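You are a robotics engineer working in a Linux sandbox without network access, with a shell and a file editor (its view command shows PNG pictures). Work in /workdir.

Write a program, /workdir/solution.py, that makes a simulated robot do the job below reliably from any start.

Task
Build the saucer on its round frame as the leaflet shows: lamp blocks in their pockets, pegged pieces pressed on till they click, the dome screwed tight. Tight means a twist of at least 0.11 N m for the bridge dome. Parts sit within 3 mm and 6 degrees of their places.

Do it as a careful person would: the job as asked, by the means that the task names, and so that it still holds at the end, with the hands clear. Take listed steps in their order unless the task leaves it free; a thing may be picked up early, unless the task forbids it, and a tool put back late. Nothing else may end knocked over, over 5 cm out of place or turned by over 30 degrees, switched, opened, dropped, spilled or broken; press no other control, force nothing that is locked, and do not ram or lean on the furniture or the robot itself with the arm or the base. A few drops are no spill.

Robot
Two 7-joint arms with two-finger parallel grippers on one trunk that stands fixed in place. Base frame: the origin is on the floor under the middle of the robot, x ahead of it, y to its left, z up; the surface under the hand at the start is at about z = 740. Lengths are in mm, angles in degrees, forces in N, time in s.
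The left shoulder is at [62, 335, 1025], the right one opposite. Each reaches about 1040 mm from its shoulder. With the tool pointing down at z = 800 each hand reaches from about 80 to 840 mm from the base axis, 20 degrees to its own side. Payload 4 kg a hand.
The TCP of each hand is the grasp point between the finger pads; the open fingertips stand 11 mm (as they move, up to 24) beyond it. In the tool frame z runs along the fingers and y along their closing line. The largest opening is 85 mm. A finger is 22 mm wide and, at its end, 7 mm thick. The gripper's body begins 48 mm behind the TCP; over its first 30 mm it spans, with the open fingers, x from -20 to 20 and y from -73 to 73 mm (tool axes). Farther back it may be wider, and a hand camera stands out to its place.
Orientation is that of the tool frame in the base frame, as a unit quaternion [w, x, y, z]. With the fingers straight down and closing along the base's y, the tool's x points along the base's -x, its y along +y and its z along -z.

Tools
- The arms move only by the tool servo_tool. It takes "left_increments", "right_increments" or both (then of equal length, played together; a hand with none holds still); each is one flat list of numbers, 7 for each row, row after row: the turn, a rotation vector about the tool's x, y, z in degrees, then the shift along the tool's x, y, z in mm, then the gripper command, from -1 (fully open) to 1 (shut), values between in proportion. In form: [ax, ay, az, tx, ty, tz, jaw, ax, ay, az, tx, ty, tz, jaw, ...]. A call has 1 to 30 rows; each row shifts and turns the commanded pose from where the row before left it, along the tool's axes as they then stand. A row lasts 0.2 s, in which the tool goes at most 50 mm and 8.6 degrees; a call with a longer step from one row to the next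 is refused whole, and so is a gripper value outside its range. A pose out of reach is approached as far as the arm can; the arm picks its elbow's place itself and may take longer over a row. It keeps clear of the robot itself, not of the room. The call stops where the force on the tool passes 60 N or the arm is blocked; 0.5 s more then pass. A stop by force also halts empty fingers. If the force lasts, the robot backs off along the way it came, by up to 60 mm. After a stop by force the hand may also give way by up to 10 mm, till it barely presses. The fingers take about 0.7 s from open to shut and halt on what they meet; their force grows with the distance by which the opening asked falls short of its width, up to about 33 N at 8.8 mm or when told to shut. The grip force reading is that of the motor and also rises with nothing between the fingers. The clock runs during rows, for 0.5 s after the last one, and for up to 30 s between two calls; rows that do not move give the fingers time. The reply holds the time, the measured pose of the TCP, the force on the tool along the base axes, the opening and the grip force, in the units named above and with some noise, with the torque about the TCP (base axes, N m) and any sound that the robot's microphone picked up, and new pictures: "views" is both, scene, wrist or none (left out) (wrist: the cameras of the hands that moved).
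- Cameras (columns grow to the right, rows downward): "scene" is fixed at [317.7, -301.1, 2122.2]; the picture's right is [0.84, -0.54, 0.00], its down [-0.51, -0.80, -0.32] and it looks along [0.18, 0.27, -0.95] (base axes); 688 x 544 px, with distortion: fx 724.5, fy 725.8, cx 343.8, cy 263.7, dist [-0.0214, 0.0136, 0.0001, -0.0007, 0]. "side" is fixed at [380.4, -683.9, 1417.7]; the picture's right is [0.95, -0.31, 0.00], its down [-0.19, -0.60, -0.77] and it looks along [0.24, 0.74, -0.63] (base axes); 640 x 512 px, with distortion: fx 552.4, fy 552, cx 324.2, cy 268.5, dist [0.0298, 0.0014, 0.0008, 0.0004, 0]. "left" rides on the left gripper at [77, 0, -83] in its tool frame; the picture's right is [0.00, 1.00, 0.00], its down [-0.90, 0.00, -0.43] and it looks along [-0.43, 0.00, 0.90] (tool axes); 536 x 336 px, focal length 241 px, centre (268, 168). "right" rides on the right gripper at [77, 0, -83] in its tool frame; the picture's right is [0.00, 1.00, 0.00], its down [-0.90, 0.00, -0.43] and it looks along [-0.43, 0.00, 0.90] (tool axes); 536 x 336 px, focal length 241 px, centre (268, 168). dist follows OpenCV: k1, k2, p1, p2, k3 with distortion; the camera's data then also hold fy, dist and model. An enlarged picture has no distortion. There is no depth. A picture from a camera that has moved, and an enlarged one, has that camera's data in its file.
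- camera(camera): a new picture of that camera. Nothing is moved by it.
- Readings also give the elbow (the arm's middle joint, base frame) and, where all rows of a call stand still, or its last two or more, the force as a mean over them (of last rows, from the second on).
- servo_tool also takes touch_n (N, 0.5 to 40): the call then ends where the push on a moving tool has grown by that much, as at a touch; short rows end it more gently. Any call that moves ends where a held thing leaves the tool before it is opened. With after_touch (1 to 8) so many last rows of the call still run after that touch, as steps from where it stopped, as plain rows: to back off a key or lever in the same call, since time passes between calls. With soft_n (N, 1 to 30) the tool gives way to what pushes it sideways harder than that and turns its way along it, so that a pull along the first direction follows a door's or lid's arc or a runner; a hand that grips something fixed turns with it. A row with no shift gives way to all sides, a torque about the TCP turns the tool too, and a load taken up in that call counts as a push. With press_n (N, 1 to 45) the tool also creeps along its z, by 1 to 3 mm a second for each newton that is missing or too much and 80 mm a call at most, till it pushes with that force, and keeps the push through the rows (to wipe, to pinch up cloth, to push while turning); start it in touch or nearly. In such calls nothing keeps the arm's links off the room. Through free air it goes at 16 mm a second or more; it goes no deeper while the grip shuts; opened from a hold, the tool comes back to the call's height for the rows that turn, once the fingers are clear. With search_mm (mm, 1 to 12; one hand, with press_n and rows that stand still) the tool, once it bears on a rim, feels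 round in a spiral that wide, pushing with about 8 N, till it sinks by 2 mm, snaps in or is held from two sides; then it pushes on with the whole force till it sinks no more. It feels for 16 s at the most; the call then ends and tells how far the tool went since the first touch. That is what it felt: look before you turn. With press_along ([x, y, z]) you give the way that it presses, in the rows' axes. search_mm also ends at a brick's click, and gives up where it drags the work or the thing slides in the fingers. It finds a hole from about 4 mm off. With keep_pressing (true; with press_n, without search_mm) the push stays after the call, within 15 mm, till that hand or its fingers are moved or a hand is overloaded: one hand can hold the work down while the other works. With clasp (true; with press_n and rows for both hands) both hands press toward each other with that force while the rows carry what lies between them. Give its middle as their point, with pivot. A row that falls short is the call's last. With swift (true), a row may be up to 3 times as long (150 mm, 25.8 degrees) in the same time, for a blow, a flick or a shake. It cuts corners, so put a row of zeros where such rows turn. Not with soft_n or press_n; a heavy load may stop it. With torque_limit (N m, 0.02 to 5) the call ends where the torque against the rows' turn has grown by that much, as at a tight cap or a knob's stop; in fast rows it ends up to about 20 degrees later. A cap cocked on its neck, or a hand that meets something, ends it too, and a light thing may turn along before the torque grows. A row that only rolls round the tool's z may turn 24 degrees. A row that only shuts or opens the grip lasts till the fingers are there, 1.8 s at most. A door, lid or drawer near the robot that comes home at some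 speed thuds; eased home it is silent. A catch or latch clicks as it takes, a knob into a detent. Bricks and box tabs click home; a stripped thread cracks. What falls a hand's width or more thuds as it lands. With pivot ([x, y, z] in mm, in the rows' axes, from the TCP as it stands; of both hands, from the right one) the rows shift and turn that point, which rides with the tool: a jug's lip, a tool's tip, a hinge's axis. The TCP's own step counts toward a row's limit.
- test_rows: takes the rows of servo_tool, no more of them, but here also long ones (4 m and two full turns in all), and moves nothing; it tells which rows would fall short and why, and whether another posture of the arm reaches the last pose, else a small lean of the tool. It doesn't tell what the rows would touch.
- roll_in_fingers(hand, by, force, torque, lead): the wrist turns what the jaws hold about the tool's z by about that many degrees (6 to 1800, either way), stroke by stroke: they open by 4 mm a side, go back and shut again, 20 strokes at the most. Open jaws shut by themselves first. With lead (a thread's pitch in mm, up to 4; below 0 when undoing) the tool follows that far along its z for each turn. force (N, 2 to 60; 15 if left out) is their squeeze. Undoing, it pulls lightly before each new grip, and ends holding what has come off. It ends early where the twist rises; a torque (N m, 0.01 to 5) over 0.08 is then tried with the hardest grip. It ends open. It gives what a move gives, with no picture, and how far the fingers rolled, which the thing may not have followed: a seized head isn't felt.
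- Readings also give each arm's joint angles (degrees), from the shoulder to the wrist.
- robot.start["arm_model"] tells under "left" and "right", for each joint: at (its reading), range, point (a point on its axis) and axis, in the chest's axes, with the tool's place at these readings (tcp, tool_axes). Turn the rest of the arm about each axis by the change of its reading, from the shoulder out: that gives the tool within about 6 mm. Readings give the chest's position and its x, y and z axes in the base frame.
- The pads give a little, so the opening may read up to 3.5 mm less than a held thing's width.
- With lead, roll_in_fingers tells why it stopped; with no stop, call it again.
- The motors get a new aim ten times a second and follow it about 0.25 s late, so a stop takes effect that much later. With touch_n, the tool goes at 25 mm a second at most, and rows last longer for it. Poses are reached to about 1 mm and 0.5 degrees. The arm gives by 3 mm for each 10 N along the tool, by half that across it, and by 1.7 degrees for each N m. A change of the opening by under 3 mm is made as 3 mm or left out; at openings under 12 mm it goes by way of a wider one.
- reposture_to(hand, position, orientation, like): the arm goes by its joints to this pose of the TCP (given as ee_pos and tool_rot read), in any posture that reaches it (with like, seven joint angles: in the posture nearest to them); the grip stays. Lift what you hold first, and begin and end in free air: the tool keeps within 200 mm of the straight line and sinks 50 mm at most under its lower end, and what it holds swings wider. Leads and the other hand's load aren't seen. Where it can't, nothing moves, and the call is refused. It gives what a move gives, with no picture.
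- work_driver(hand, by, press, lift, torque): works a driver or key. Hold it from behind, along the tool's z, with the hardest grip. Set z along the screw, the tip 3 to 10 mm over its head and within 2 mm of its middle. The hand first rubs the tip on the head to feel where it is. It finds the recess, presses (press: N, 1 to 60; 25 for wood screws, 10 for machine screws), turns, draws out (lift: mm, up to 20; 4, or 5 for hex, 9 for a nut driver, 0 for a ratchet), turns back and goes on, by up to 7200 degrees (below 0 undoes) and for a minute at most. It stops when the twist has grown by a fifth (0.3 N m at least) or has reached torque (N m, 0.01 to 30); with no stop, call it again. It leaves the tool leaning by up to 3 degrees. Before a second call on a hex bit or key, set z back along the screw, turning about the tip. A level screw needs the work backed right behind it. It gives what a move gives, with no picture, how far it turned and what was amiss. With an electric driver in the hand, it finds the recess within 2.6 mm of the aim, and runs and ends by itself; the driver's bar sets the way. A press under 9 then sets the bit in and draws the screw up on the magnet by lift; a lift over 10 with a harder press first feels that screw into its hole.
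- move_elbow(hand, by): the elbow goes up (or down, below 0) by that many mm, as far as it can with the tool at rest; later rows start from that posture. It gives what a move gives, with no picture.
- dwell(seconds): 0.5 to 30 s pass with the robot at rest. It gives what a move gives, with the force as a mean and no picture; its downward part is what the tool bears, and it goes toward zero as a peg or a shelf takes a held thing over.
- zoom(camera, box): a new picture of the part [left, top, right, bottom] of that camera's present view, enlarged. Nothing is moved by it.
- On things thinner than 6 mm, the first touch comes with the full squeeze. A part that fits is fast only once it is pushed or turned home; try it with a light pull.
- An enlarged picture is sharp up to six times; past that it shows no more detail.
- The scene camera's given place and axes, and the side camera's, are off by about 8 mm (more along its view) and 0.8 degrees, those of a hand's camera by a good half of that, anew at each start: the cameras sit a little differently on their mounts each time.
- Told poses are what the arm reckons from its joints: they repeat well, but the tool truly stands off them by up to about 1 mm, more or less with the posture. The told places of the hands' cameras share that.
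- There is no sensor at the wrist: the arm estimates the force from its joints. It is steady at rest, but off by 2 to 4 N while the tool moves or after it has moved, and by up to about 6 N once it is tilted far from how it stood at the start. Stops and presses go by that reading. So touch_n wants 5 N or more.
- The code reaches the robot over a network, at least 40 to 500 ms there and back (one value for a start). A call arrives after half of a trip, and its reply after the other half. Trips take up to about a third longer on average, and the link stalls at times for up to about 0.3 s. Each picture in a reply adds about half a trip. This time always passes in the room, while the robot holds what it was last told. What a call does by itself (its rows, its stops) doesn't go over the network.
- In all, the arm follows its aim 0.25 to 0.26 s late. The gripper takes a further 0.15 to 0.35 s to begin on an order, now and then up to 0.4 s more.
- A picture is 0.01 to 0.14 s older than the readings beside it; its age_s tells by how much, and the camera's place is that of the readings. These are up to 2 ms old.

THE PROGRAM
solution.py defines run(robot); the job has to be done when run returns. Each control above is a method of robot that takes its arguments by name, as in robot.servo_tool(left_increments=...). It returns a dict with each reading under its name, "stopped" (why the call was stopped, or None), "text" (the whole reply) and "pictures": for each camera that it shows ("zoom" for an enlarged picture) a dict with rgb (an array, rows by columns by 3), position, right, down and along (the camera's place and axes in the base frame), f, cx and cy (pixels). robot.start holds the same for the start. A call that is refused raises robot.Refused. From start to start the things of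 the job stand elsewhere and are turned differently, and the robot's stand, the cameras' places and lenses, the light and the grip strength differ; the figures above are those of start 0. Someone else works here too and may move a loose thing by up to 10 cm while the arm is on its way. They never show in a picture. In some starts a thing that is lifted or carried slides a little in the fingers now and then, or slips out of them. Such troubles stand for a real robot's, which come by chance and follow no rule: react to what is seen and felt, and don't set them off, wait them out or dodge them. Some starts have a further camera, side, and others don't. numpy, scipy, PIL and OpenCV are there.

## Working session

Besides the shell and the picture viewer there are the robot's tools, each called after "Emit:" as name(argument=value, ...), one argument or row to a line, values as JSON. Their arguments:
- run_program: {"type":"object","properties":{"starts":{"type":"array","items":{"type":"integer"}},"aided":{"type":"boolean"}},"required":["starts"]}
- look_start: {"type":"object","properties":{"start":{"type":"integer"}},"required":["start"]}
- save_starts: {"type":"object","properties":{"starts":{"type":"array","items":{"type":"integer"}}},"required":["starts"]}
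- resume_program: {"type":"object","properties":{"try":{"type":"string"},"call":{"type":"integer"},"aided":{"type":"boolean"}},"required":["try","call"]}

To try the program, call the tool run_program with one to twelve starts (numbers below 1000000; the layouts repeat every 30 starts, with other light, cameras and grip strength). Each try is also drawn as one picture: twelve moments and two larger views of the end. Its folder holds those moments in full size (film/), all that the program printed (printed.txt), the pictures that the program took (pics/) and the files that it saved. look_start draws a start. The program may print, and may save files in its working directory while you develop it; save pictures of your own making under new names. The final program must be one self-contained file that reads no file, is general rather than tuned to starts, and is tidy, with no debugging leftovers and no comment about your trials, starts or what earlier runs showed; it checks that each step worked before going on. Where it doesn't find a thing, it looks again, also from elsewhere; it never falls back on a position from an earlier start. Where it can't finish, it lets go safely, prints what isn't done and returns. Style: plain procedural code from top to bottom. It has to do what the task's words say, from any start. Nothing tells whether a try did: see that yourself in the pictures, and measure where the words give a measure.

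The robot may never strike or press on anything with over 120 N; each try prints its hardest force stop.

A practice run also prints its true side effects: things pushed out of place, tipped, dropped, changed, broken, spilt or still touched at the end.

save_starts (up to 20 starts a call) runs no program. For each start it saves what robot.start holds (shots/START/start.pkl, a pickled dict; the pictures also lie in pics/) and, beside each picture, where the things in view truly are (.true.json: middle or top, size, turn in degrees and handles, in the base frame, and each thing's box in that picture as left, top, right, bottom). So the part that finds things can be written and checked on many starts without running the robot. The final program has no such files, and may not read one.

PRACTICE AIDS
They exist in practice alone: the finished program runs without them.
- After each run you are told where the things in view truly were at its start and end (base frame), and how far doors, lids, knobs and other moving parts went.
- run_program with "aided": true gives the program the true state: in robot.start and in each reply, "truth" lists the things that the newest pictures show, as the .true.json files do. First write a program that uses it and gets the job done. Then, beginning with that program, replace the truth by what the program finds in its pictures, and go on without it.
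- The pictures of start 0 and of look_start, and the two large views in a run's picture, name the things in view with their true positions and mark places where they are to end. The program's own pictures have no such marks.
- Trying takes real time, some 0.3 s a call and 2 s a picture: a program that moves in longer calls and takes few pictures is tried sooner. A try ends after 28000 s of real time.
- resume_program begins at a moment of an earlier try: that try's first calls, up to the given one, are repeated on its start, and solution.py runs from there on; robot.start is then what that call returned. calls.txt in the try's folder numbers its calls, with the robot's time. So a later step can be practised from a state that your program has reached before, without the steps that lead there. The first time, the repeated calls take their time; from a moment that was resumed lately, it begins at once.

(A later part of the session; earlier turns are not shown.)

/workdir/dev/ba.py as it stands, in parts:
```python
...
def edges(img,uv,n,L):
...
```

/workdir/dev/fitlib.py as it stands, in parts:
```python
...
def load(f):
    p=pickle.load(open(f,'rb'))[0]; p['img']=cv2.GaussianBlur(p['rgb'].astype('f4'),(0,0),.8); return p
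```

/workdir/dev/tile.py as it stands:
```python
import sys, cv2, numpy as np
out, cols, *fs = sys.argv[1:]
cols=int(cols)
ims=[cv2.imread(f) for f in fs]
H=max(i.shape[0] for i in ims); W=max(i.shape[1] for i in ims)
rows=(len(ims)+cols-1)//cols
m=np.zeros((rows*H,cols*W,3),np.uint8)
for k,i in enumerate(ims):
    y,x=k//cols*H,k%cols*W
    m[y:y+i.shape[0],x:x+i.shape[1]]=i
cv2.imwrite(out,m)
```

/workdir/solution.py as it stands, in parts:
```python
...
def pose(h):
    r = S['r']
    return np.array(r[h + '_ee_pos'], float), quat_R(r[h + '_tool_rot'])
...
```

```bash
cd /workdir; mkdir -p src; cat > src/10_geom.py <<'EOF'
"""Builds the saucer model on its frame, in the order of the leaflet.

Every part is found and measured with the hand cameras by fitting its edges.  Poses are 4 x 4
matrices in the base frame; lengths are in mm, angles in degrees.
"""
import cv2
import numpy as np
from scipy import ndimage
from scipy.spatial.transform import Rotation

HANDS = ("left", "right")
UP = np.array([0.0, 0.0, 1.0])
S = {}  # all that is known about the robot and the table in this run


# ---------------------------------------------------------------- poses

def unit(v):
    return np.asarray(v, float) / max(np.linalg.norm(v), 1e-9)


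def turn(vector):
    """The pose that turns by a rotation vector."""
    T = np.eye(4)
    T[:3, :3] = cv2.Rodrigues(np.radians(np.asarray(vector, float)))[0]
    return T


def yaw(angle):
    return turn([0, 0, angle])


def shift(x, y=None, z=None):
    T = np.eye(4)
    T[:3, 3] = x if y is None else (x, y, z)
    return T


def inv(T):
    I = np.eye(4)
    I[:3, :3] = T[:3, :3].T
    I[:3, 3] = -T[:3, :3].T @ T[:3, 3]
    return I


def apply(T, points):
    return np.asarray(points, float) @ T[:3, :3].T + T[:3, 3]


def placed(T, position):
    """The orientation of T at another position."""
    T = T.copy()
    T[:3, 3] = position
    return T


def about(point, vector):
    """The motion that turns by a rotation vector about a point."""
    return shift(point) @ turn(vector) @ shift(-np.asarray(point, float))


def rotvec(T):
    return Rotation.from_matrix(T[:3, :3]).as_rotvec(degrees=True)


def angle_between(a, b):
    return np.degrees(np.arctan2(np.linalg.norm(np.cross(a, b)), np.dot(a, b)))


def heading(v):
    return np.degrees(np.arctan2(v[1], v[0]))


def wrap(angle, period=360):
    return (angle + period / 2) % period - period / 2


def polar(r, angle, z=0.0):
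    r, angle, z = np.broadcast_arrays(r, np.radians(angle), z)
    return np.stack([r * np.cos(angle), r * np.sin(angle), z], -1).astype(float)


def blend(A, B, share):
    """The pose that lies a share of the way from A to B."""
    return placed(A @ turn(share * rotvec(inv(A) @ B)), A[:3, 3] + share * (B[:3, 3] - A[:3, 3]))


def distance(A, B):
    """How far apart two poses are, in mm and in degrees."""
    return np.linalg.norm(A[:3, 3] - B[:3, 3]), np.linalg.norm(rotvec(inv(A) @ B))


DOWN = turn([0, 180, 0])  # fingers down, camera towards the robot

EOF
cat > src/20_arm.py <<'EOF'

# ---------------------------------------------------------------- arm model

def joints(hand):
    return np.array(S["reply"][hand + "_joint angles"], float)


def forward(hand, q):
    """The tool pose at joint angles q, with a point on each joint and its axis."""
    model = S["arms"][hand]
    T, points, axes = S["chest"], [], []
    for point, axis, angle in zip(model["point"], model["axis"], q - model["at"]):
        points.append(T[:3, :3] @ point + T[:3, 3])
        axes.append(T[:3, :3] @ axis)
        step = turn(axis * angle)
        step[:3, 3] = point - step[:3, :3] @ point
        T = T @ step
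    return T @ model["tool"], np.array(points), np.array(axes)


def elbow_lean(hand, points):
    """How far the elbow leans outwards from the top of its circle."""
    along = unit(points[5] - points[1])
    top = unit(UP - along * along[2])
    out = np.cross(top, along) * (1 if hand == "left" else -1)
    return np.degrees(np.arctan2((points[3] - points[1]) @ out, (points[3] - points[1]) @ top))


def joint_step(hand, q, goal, lean=None):
    """One least-squares step of the joints towards a pose, and the miss before it."""
    T, points, axes = forward(hand, q)
    error = np.r_[(goal[:3, 3] - T[:3, 3]) / 1000, np.radians(rotvec(goal @ inv(T)))]
    J = np.r_[np.cross(axes, (T[:3, 3] - points) / 1000).T, axes.T]
    step = np.degrees(J.T @ np.linalg.solve(J @ J.T + 1e-5 * np.eye(6), error))
    if lean is not None:
        free = np.linalg.svd(J)[2][-1]
        now = elbow_lean(hand, points)
        rate = elbow_lean(hand, forward(hand, q + free)[1]) - now
        step = step + free * np.clip((lean - now) * rate / (rate ** 2 + 0.02), -15, 15)
    return q + step * min(1, 25 / max(np.abs(step).max(), 1e-9)), np.linalg.norm(error)


def joint_room(hand, q):
    """The smallest distance of a joint from the end of its range."""
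    low, high = S["arms"][hand]["range"].T
    return min((q - low).min(), (high - q).min(), q[3] - 8)


def within_reach(hand, T, spare=0):
    wrist = T[:3, 3] - S["arms"][hand]["hand_length"] * T[:3, 2]
    span = np.linalg.norm(wrist - S["arms"][hand]["shoulder"])
    return 265 < span < S["arms"][hand]["length"] - 5 - spare


def posture(hand, T, lean=12):
    """Joint angles with the elbow up that put the tool at T, or None."""
    if not within_reach(hand, T):
        return None
    arm = S["arms"][hand]
    wrist = T[:3, 3] - arm["hand_length"] * T[:3, 2]
    q = np.array([0.0, 35, 0, 75, 0, 65, 0])
    side = forward(hand, q)[2][0, 2]
    q[0] = side * heading(wrist - arm["shoulder"])
    now, _, axes = forward(hand, q)
    q[6] = rotvec(T @ inv(now)) @ axes[6]
    for _ in range(25):
        before = q
        q, miss = joint_step(hand, q, T, lean)
        if miss < 1e-3 and np.abs(q - before).max() < 0.5:
            q[6] = wrap(q[6])
            return q
    return None


def follow(hand, q, poses):
    """The joint angles after the tool has gone through the poses, and the least room on the way."""
    room, start = joint_room(hand, q), forward(hand, q)[0]
    for goal in poses:
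        mm, degrees = distance(start, goal)
        count = int(max(mm / 60, degrees / 20)) + 1
        for share in np.arange(1, count + 1) / count:
            T = blend(start, goal, share)
            if not within_reach(hand, T):
                return q, -90.0
            for _ in range(4):
                q, miss = joint_step(hand, q, T)
                if miss < 0.01:
                    break
            room = min(room, joint_room(hand, q))
        start = goal
    return q, room


def read_arms(start):
    S["chest"] = shift(start["chest position"])
    S["chest"][:3, :3] = np.array(start["chest axes"]).T
    S["arms"] = {}
    for hand in HANDS:
        told = start["arm_model"][hand]
        arm = {key: np.array(told[key], float) for key in ("at", "range", "point")}
        arm["axis"] = np.array([unit(axis) for axis in told["axis"]])
        arm["tool"] = shift(told["tcp"])
        arm["tool"][:3, :3] = Rotation.from_matrix(np.array(told["tool_axes"]).T).as_matrix()
        shoulder, elbow, wrist = arm["point"][[1, 3, 5]]
        arm["shoulder"] = apply(S["chest"], shoulder)
        arm["length"] = np.linalg.norm(elbow - shoulder) + np.linalg.norm(wrist - elbow)
        arm["hand_length"] = np.linalg.norm(told["tcp"] - wrist)
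        S["arms"][hand] = arm

EOF
cat > dev/t1.py <<'EOF'
import pickle,time
exec(open('src/10_geom.py').read()+open('src/20_arm.py').read())
np.set_printoptions(precision=1,suppress=True,linewidth=200)
s=pickle.load(open('shots/7/start.pkl','rb')); read_arms(s)
for h in HANDS:
    print(S['arms'][h]['length'],S['arms'][h]['hand_length'],S['arms'][h]['shoulder'])
    for p in([550,0,790],[400,0,790],[700,335,790],[400,450,790],[400,-450,790],[700,-335,790]):
        for y in(0,180):
            t=time.time(); q=posture(h,placed(yaw(y)@DOWN,p)); print(h,p,y,q,round(time.time()-t,3))
EOF
python3 dev/t1.py
```

```text
735.2007368170198 309.5006462028795 [  58.9  335.3 1024.8]
left [550, 0, 790] 0 [ 27.   53.6 -13.6  72.3  13.3  55.6 137.2] 0.003
left [550, 0, 790] 180 [ 27.   53.6 -13.6  72.3  13.3  55.6 -42.8] 0.002
left [400, 0, 790] 0 [ 33.3  42.4 -16.6  99.5  17.2  40.6 121.1] 0.003
left [400, 0, 790] 180 [ 33.3  42.4 -16.6  99.5  17.2  40.6 -58.9] 0.003
left [700, 335, 790] 0 [ -5.7  59.7 -12.5  57.9  12.   63.5 173.9] 0.002
left [700, 335, 790] 180 [ -5.7  59.7 -12.5  57.9  12.   63.6  -6.1] 0.002
left [400, 450, 790] 0 [-34.3  34.  -20.  121.5  23.8  28.3 176.2] 0.003
left [400, 450, 790] 180 [-34.3  34.  -20.  121.5  23.8  28.3  -3.8] 0.003
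left [400, -450, 790] 0 None 0.0
left [400, -450, 790] 180 None 0.0
left [700, -335, 790] 0 None 0.0
left [700, -335, 790] 180 None 0.0
735.3117924058035 309.50016155084637 [  57.7 -334.8 1024.8]
right [550, 0, 790] 0 [ 27.   53.6 -13.6  72.3  13.3  55.6 137.2] 0.002
right [550, 0, 790] 180 [ 27.   53.6 -13.6  72.3  13.3  55.6 -42.8] 0.002
right [400, 0, 790] 0 [ 33.3  42.4 -16.6  99.5  17.1  40.6 121.1] 0.002
right [400, 0, 790] 180 [ 33.3  42.4 -16.6  99.5  17.1  40.6 -58.9] 0.003
right [700, 335, 790] 0 None 0.0
right [700, 335, 790] 180 None 0.0
right [400, 450, 790] 0 None 0.0
right [400, 450, 790] 180 None 0.0
right [400, -450, 790] 0 [-34.3  33.9 -20.  121.4  23.8  28.3 176.3] 0.004
right [400, -450, 790] 180 [-34.3  33.9 -20.  121.5  23.8  28.3  -3.7] 0.003
right [700, -335, 790] 0 [ -5.7  59.7 -12.5  57.9  12.   63.6 173.9] 0.002
right [700, -335, 790] 180 [ -5.7  59.7 -12.5  57.9  12.   63.5  -6.1] 0.002
```

```bash
cd /workdir; cat > src/30_move.py <<'EOF'

# ---------------------------------------------------------------- moving

def tool(hand):
    """The measured pose of a hand's TCP."""
    w, x, y, z = S["reply"][hand + "_tool_rot"]
    T = shift(S["reply"][hand + "_ee_pos"])
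    T[:3, :3] = Rotation.from_quat([x, y, z, w]).as_matrix()
    return T


def gap(hand):
    return S["reply"][hand + "_finger_gap"]


def force(hand):
    return np.array(S["reply"][hand + "_ft_force"], float)


def call(name, **arguments):
    """Runs a control of the robot and keeps its readings."""
    reply = getattr(S["robot"], name)(**arguments)
    S["reply"] = {**S["reply"], **reply}
    return reply


def send(hand, rows, **options):
    """Plays rows of (turn, shift) with the present opening.  Returns the last reply."""
    jaw = float(np.clip(1 - S["opening"][hand] / 42.5, -1, 1))
    for first in range(0, len(rows), 30):
        flat = [float(v) for row in rows[first:first + 30] for v in (*row, jaw)]
        reply = call("servo_tool", **{hand + "_increments": flat}, views="none", **options)
        if reply["stopped"]:
            break
    return reply


def still(count):
    return [np.zeros(6)] * count


def move(hand, poses, step=45.0, rest=0, opening=None, **options):
    """Takes the tool straight through the poses.  Tells whether it got to the last one."""
    if opening is not None:
        S["opening"][hand] = opening
    rows, start = [], S["aim"][hand]
    for goal in poses:
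        mm, degrees = distance(start, goal)
        count = int(max(mm / step, degrees / min(8.0, step / 3))) + 1
        stops = [blend(start, goal, i / count) for i in range(count + 1)]
        rows += [np.r_[rotvec(D), D[:3, 3]] for D in (inv(a) @ b for a, b in zip(stops, stops[1:]))]
        start = goal
    reply = send(hand, rows + still(rest), **options)
    mm, degrees = distance(tool(hand), start)
    arrived = not reply["stopped"] and mm < 4 and degrees < 2
    S["aim"][hand] = start if arrived else tool(hand)
    return arrived


def routes(start, goal):
    """The two ways round from one tool pose to another, each as a list of poses."""
    lean_a, lean_b = (turn(unit(np.cross(-UP, T[:3, 2])) * angle_between(-UP, T[:3, 2])) for T in (start, goal))
    from_yaw, to_yaw = (heading((inv(L) @ T)[:3, 0]) for L, T in ((lean_a, start), (lean_b, goal)))
    short = wrap(to_yaw - from_yaw)
    for angle in (short, short - np.copysign(360, short)):
        count = int(abs(angle) / 60) + 1
        yield [placed(blend(lean_a, lean_b, s) @ yaw(s * angle) @ inv(lean_a) @ start,
                      start[:3, 3] + s * (goal[:3, 3] - start[:3, 3]))
               for s in np.arange(1, count + 1) / count]


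def best_route(hand, q, start, goal):
    """The route that keeps the joints in their ranges: its poses, the last joint angles, the room."""
    best = None
    for poses in routes(start, goal):
        end, room = follow(hand, q, poses)
        if best is None or room > best[2] + 1:
            best = poses, end, room
        if room > 12:
            break
    return best


def raise_elbow(hand):
    """Brings the elbow back towards the top of its circle where it has wandered off."""
    points = forward(hand, joints(hand))[1]
    lean = elbow_lean(hand, points)
    if abs(lean - 8) > 22:
        along = unit(points[5] - points[1])
        radius = np.linalg.norm(np.cross(points[3] - points[1], along)) * np.hypot(*along[:2])
        rise = radius * (np.cos(np.radians(12 if lean > 0 else 3)) - np.cos(np.radians(lean)))
        if rise > 4:
            call("move_elbow", hand=hand, by=float(rise))


def travel(hand, goal, height=0.0, **options):
    """Goes to a pose in free air, crossing the table no lower than the given height."""
    start = S["aim"][hand]
    lifted = [placed(T, [*T[:2, 3], max(T[2, 3], height)]) for T in (start, goal)]
    q = follow(hand, joints(hand), lifted[:1])[0]
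    poses, _, room = best_route(hand, q, *lifted)
    wanted = posture(hand, lifted[1])
    if room < 2 and wanted is not None:
        return reposture(hand, goal) and move(hand, [goal], **options)
    return move(hand, lifted[:1] + poses + [goal], **options)


def reposture(hand, goal):
    """Swings the arm by its joints to its usual posture, well above a pose."""
    here = S["aim"][hand]
    move(hand, [placed(here, [*here[:2, 3], max(here[2, 3], S["table"] + 200)])])
    above = placed(goal, [*goal[:2, 3], max(goal[2, 3], S["table"] + 200)])
    for _ in range(8):
        q = posture(hand, above)
        if q is not None:
            x, y, z, w = Rotation.from_matrix(above[:3, :3]).as_quat()
            try:
                call("reposture_to", hand=hand, position=above[:3, 3].tolist(),
                     orientation=[float(w), float(x), float(y), float(z)], like=np.clip(q, -174, 174).tolist())
            except S["robot"].Refused:
                return False
            S["aim"][hand] = tool(hand)
            return True
        above = shift(-15 * unit(above[:3, 3] - S["arms"][hand]["shoulder"])) @ above
    return False

EOF
cat > src/40_cam.py <<'EOF'

# ---------------------------------------------------------------- cameras

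MOUNT = shift(77, 0, -83) @ turn([0, -25.5, 0]) @ yaw(90)  # a hand camera in its tool frame
WIDTH, HEIGHT, FOCAL = 536, 336, 240.7


def camera_pose(view):
    return view["tool"] @ S["mount"][view["hand"]]


def project(view, points):
    """The pixels of points in the base frame."""
    d = apply(inv(camera_pose(view)), points)
    return view["centre"] + view["f"] * d[..., :2] / np.maximum(d[..., 2:], 1)


def picture(hand, box):
    """An enlarged picture of a part of a hand camera's view."""
    shot = S["robot"].zoom(camera=hand, box=[float(v) for v in box])["pictures"]["zoom"]
    told = shift(shot["position"])
    told[:3, :3] = Rotation.from_matrix(np.stack([shot["right"], shot["down"], shot["along"]], 1)).as_matrix()
    return {"hand": hand, "tool": tool(hand), "told": told @ inv(MOUNT), "gap": gap(hand), "f": shot["f"], "rgb": shot["rgb"],
            "centre": np.array([shot["cx"], shot["cy"]]) - 0.5}

EOF
cat > dev/main_survey.py <<'EOF'
import pickle
def run(robot):
    S.update(robot=robot, reply=dict(robot.start), table=740.0)
    read_arms(robot.start)
    S["aim"] = {h: tool(h) for h in HANDS}; S["opening"] = {h: 85 for h in HANDS}; S["mount"] = {h: MOUNT for h in HANDS}
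    V = []
    for h, side in (("left", 1), ("right", -1)):
        for x in (640, 400):
            cam = placed(yaw(180) @ turn([0, 25.5, 0]) @ DOWN @ MOUNT, [x, side * 250, 1140])
            ok = travel(h, cam @ inv(MOUNT), rest=3)
            print(h, ok, joints(h), np.round(elbow_lean(h, forward(h, joints(h))[1])))
            for b in ([0, 10, 290, 192], [246, 10, 536, 192]):
                V.append(picture(h, b))
            raise_elbow(h)
        travel(h, placed(yaw(180) @ DOWN, [330, side * 380, 1020]))
    pickle.dump(V, open('survey.pkl', 'wb'))
    print(S['reply']['time'])
EOF
cat src/10_geom.py src/20_arm.py src/30_move.py src/40_cam.py dev/main_survey.py > solution.py; python3 -c "
exec(open('solution.py').read()); print(MOUNT.round(3), (yaw(180) @ turn([0, 25.5, 0]) @ DOWN @ MOUNT).round(2))"
```

```text
[[  0.     -0.903  -0.431  77.   ]
 [  1.      0.      0.      0.   ]
 [  0.     -0.431   0.903 -83.   ]
 [  0.      0.      0.      1.   ]] [[ -0.    -1.    -0.    33.77]
 [ -1.     0.     0.    -0.  ]
 [ -0.     0.    -1.   108.06]
 [  0.     0.     0.     1.  ]]
```

Emit:
run_program(
  starts=[2],
)

```text
start 2: the program ran to its end; ended at 23 s after 14 calls; force stops 0; side effects: none; picture: runs/008_start2/film.png
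truly, at the start (base frame, mm): window lamp block middle [397.0, 69.0, 756.0], turned -179.0 degrees; window lamp block middle [369.0, -33.0, 746.0], turned -88.0 degrees; window lamp block middle [361.0, -159.0, 752.0], turned 18.0 degrees; window lamp block middle [367.0, -216.0, 744.0], turned -76.0 degrees; window lamp block middle [382.0, -105.0, 756.0], turned 43.0 degrees; window lamp block middle [360.0, 111.0, 752.0], turned -137.0 degrees; bridge tower middle [445.0, -381.0, 764.0], turned 99.0 degrees; red hatch deck panel middle [538.0, 274.0, 757.0], turned -126.0 degrees; yellow hatch deck panel middle [435.0, 413.0, 757.0], turned 178.0 degrees; blue hatch deck panel middle [703.0, 459.0, 756.0], turned -97.0 degrees; green hatch deck panel middle [553.0, 431.0, 757.0], turned 104.0 degrees; orange hatch deck panel middle [631.0, 270.0, 757.0], turned 8.0 degrees; black hatch deck panel middle [440.0, 270.0, 757.0], turned -53.0 degrees; purple band hull piece middle [669.0, -169.0, 764.0], turned -103.0 degrees; white band hull piece middle [439.0, -155.0, 764.0], turned 87.0 degrees; teal band hull piece middle [537.0, -155.0, 764.0], turned -22.0 degrees
truly, at the end (base frame, mm): window lamp block middle [397.0, 69.0, 756.0], turned -179.0 degrees; window lamp block middle [369.0, -33.0, 746.0], turned -88.0 degrees; window lamp block middle [361.0, -159.0, 752.0], turned 18.0 degrees; window lamp block middle [367.0, -216.0, 744.0], turned -76.0 degrees; window lamp block middle [382.0, -105.0, 756.0], turned 43.0 degrees; window lamp block middle [360.0, 111.0, 752.0], turned -137.0 degrees; bridge tower middle [445.0, -381.0, 764.0], turned 99.0 degrees; red hatch deck panel middle [538.0, 274.0, 757.0], turned -126.0 degrees; yellow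 hatch deck panel middle [435.0, 413.0, 757.0], turned 178.0 degrees; blue hatch deck panel middle [703.0, 459.0, 756.0], turned -97.0 degrees; green hatch deck panel middle [553.0, 431.0, 757.0], turned 104.0 degrees; orange hatch deck panel middle [631.0, 270.0, 757.0], turned 8.0 degrees; black hatch deck panel middle [440.0, 270.0, 757.0], turned -53.0 degrees; purple band hull piece middle [669.0, -169.0, 764.0], turned -103.0 degrees; white band hull piece middle [439.0, -155.0, 764.0], turned 87.0 degrees; teal band hull piece middle [537.0, -155.0, 764.0], turned -22.0 degrees
left True [ 16.1  17.5   7.1  94.1   3.2  43.4 -11.6] -2.0
left True [ 23.6 -13.6  -0.8 126.6  14.7  44.3 -32.7] -1.0
right True [ 12.5  17.6   2.4  93.6   5.3  43.9 -13.4] -0.0
right True [ 18.7 -13.5  -4.1 126.2  12.4  44.4 -30. ] -2.0
22.6
```

```bash
cd /workdir; d=$(ls -d runs/* | tail -1); python3 dev/tile.py v/a.png 2 $(ls $d/pics/*zoom.png | awk '{a[NR]=$0} END{print a[2],a[1],a[4],a[3],a[6],a[5],a[8],a[7]}')
```

```text
(no output)
```

View /workdir/v/a.png

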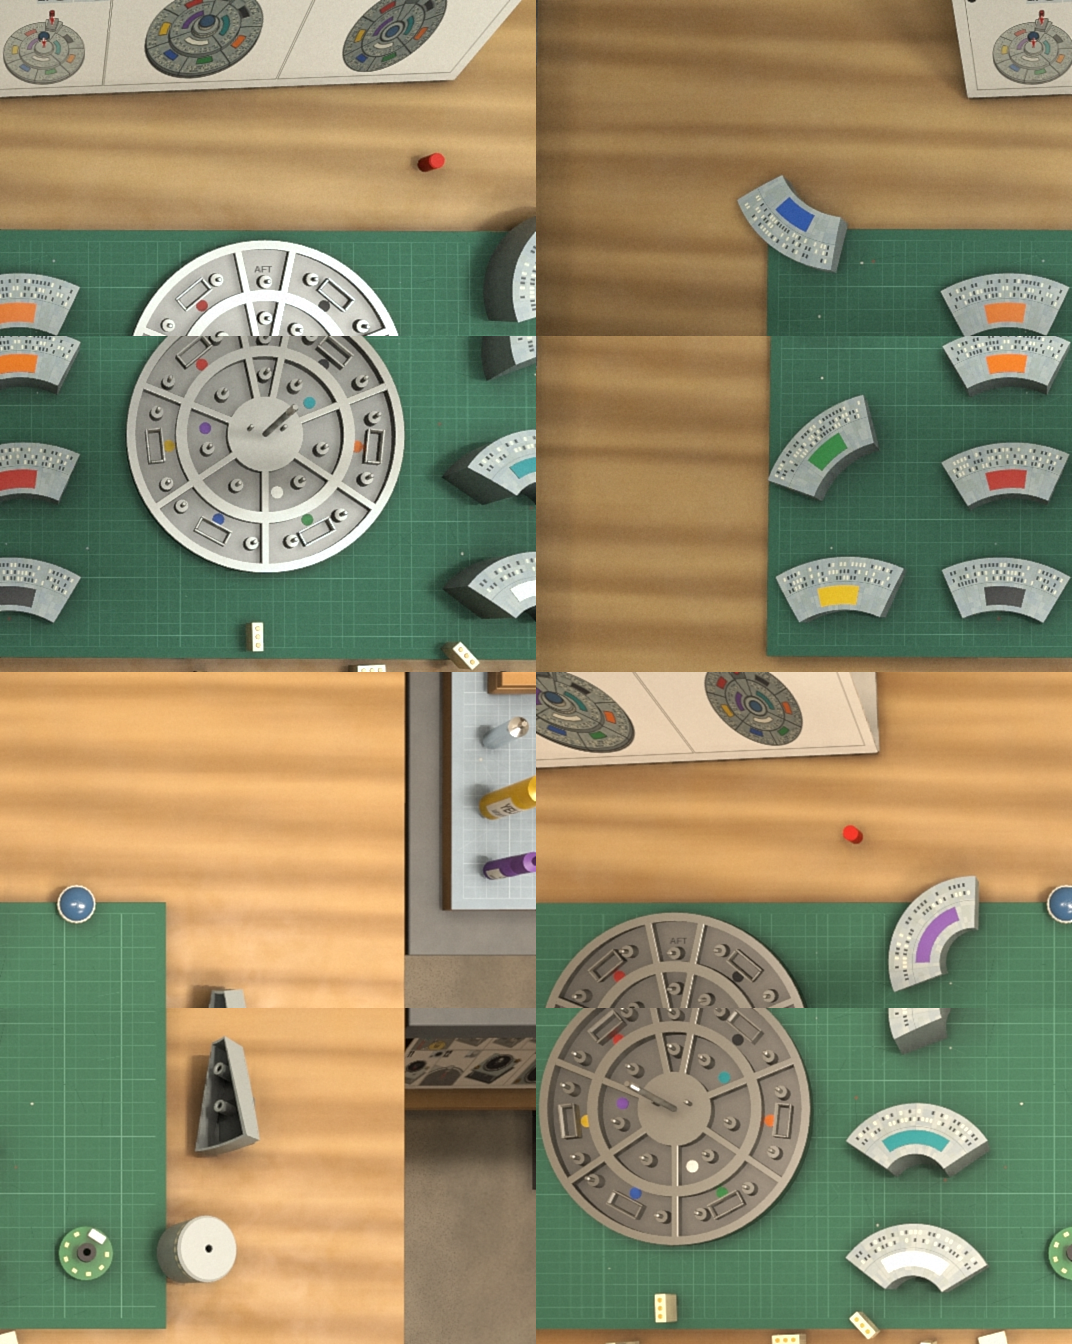

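```bash
cd /workdir; python3 - <<'EOF'
s=open('dev/main_survey.py').read()
s=s.replace("for x in (640, 400):","for x, t in ((660, 25.5), (440, 25.5), (400, 0)):").replace("turn([0, 25.5, 0])","turn([0, t, 0])").replace("side * 250","side * 230").replace("            print(h, ok, joints(h), np.round(elbow_lean(h, forward(h, joints(h))[1])))\n","            if not ok: print('not ok', h, x)\n").replace("    print(S['reply']['time'])\n","")
open('dev/main_survey.py','w').write(s)
EOF
cat src/10_geom.py src/20_arm.py src/30_move.py src/40_cam.py dev/main_survey.py > solution.py
```

```text
(no output)
```

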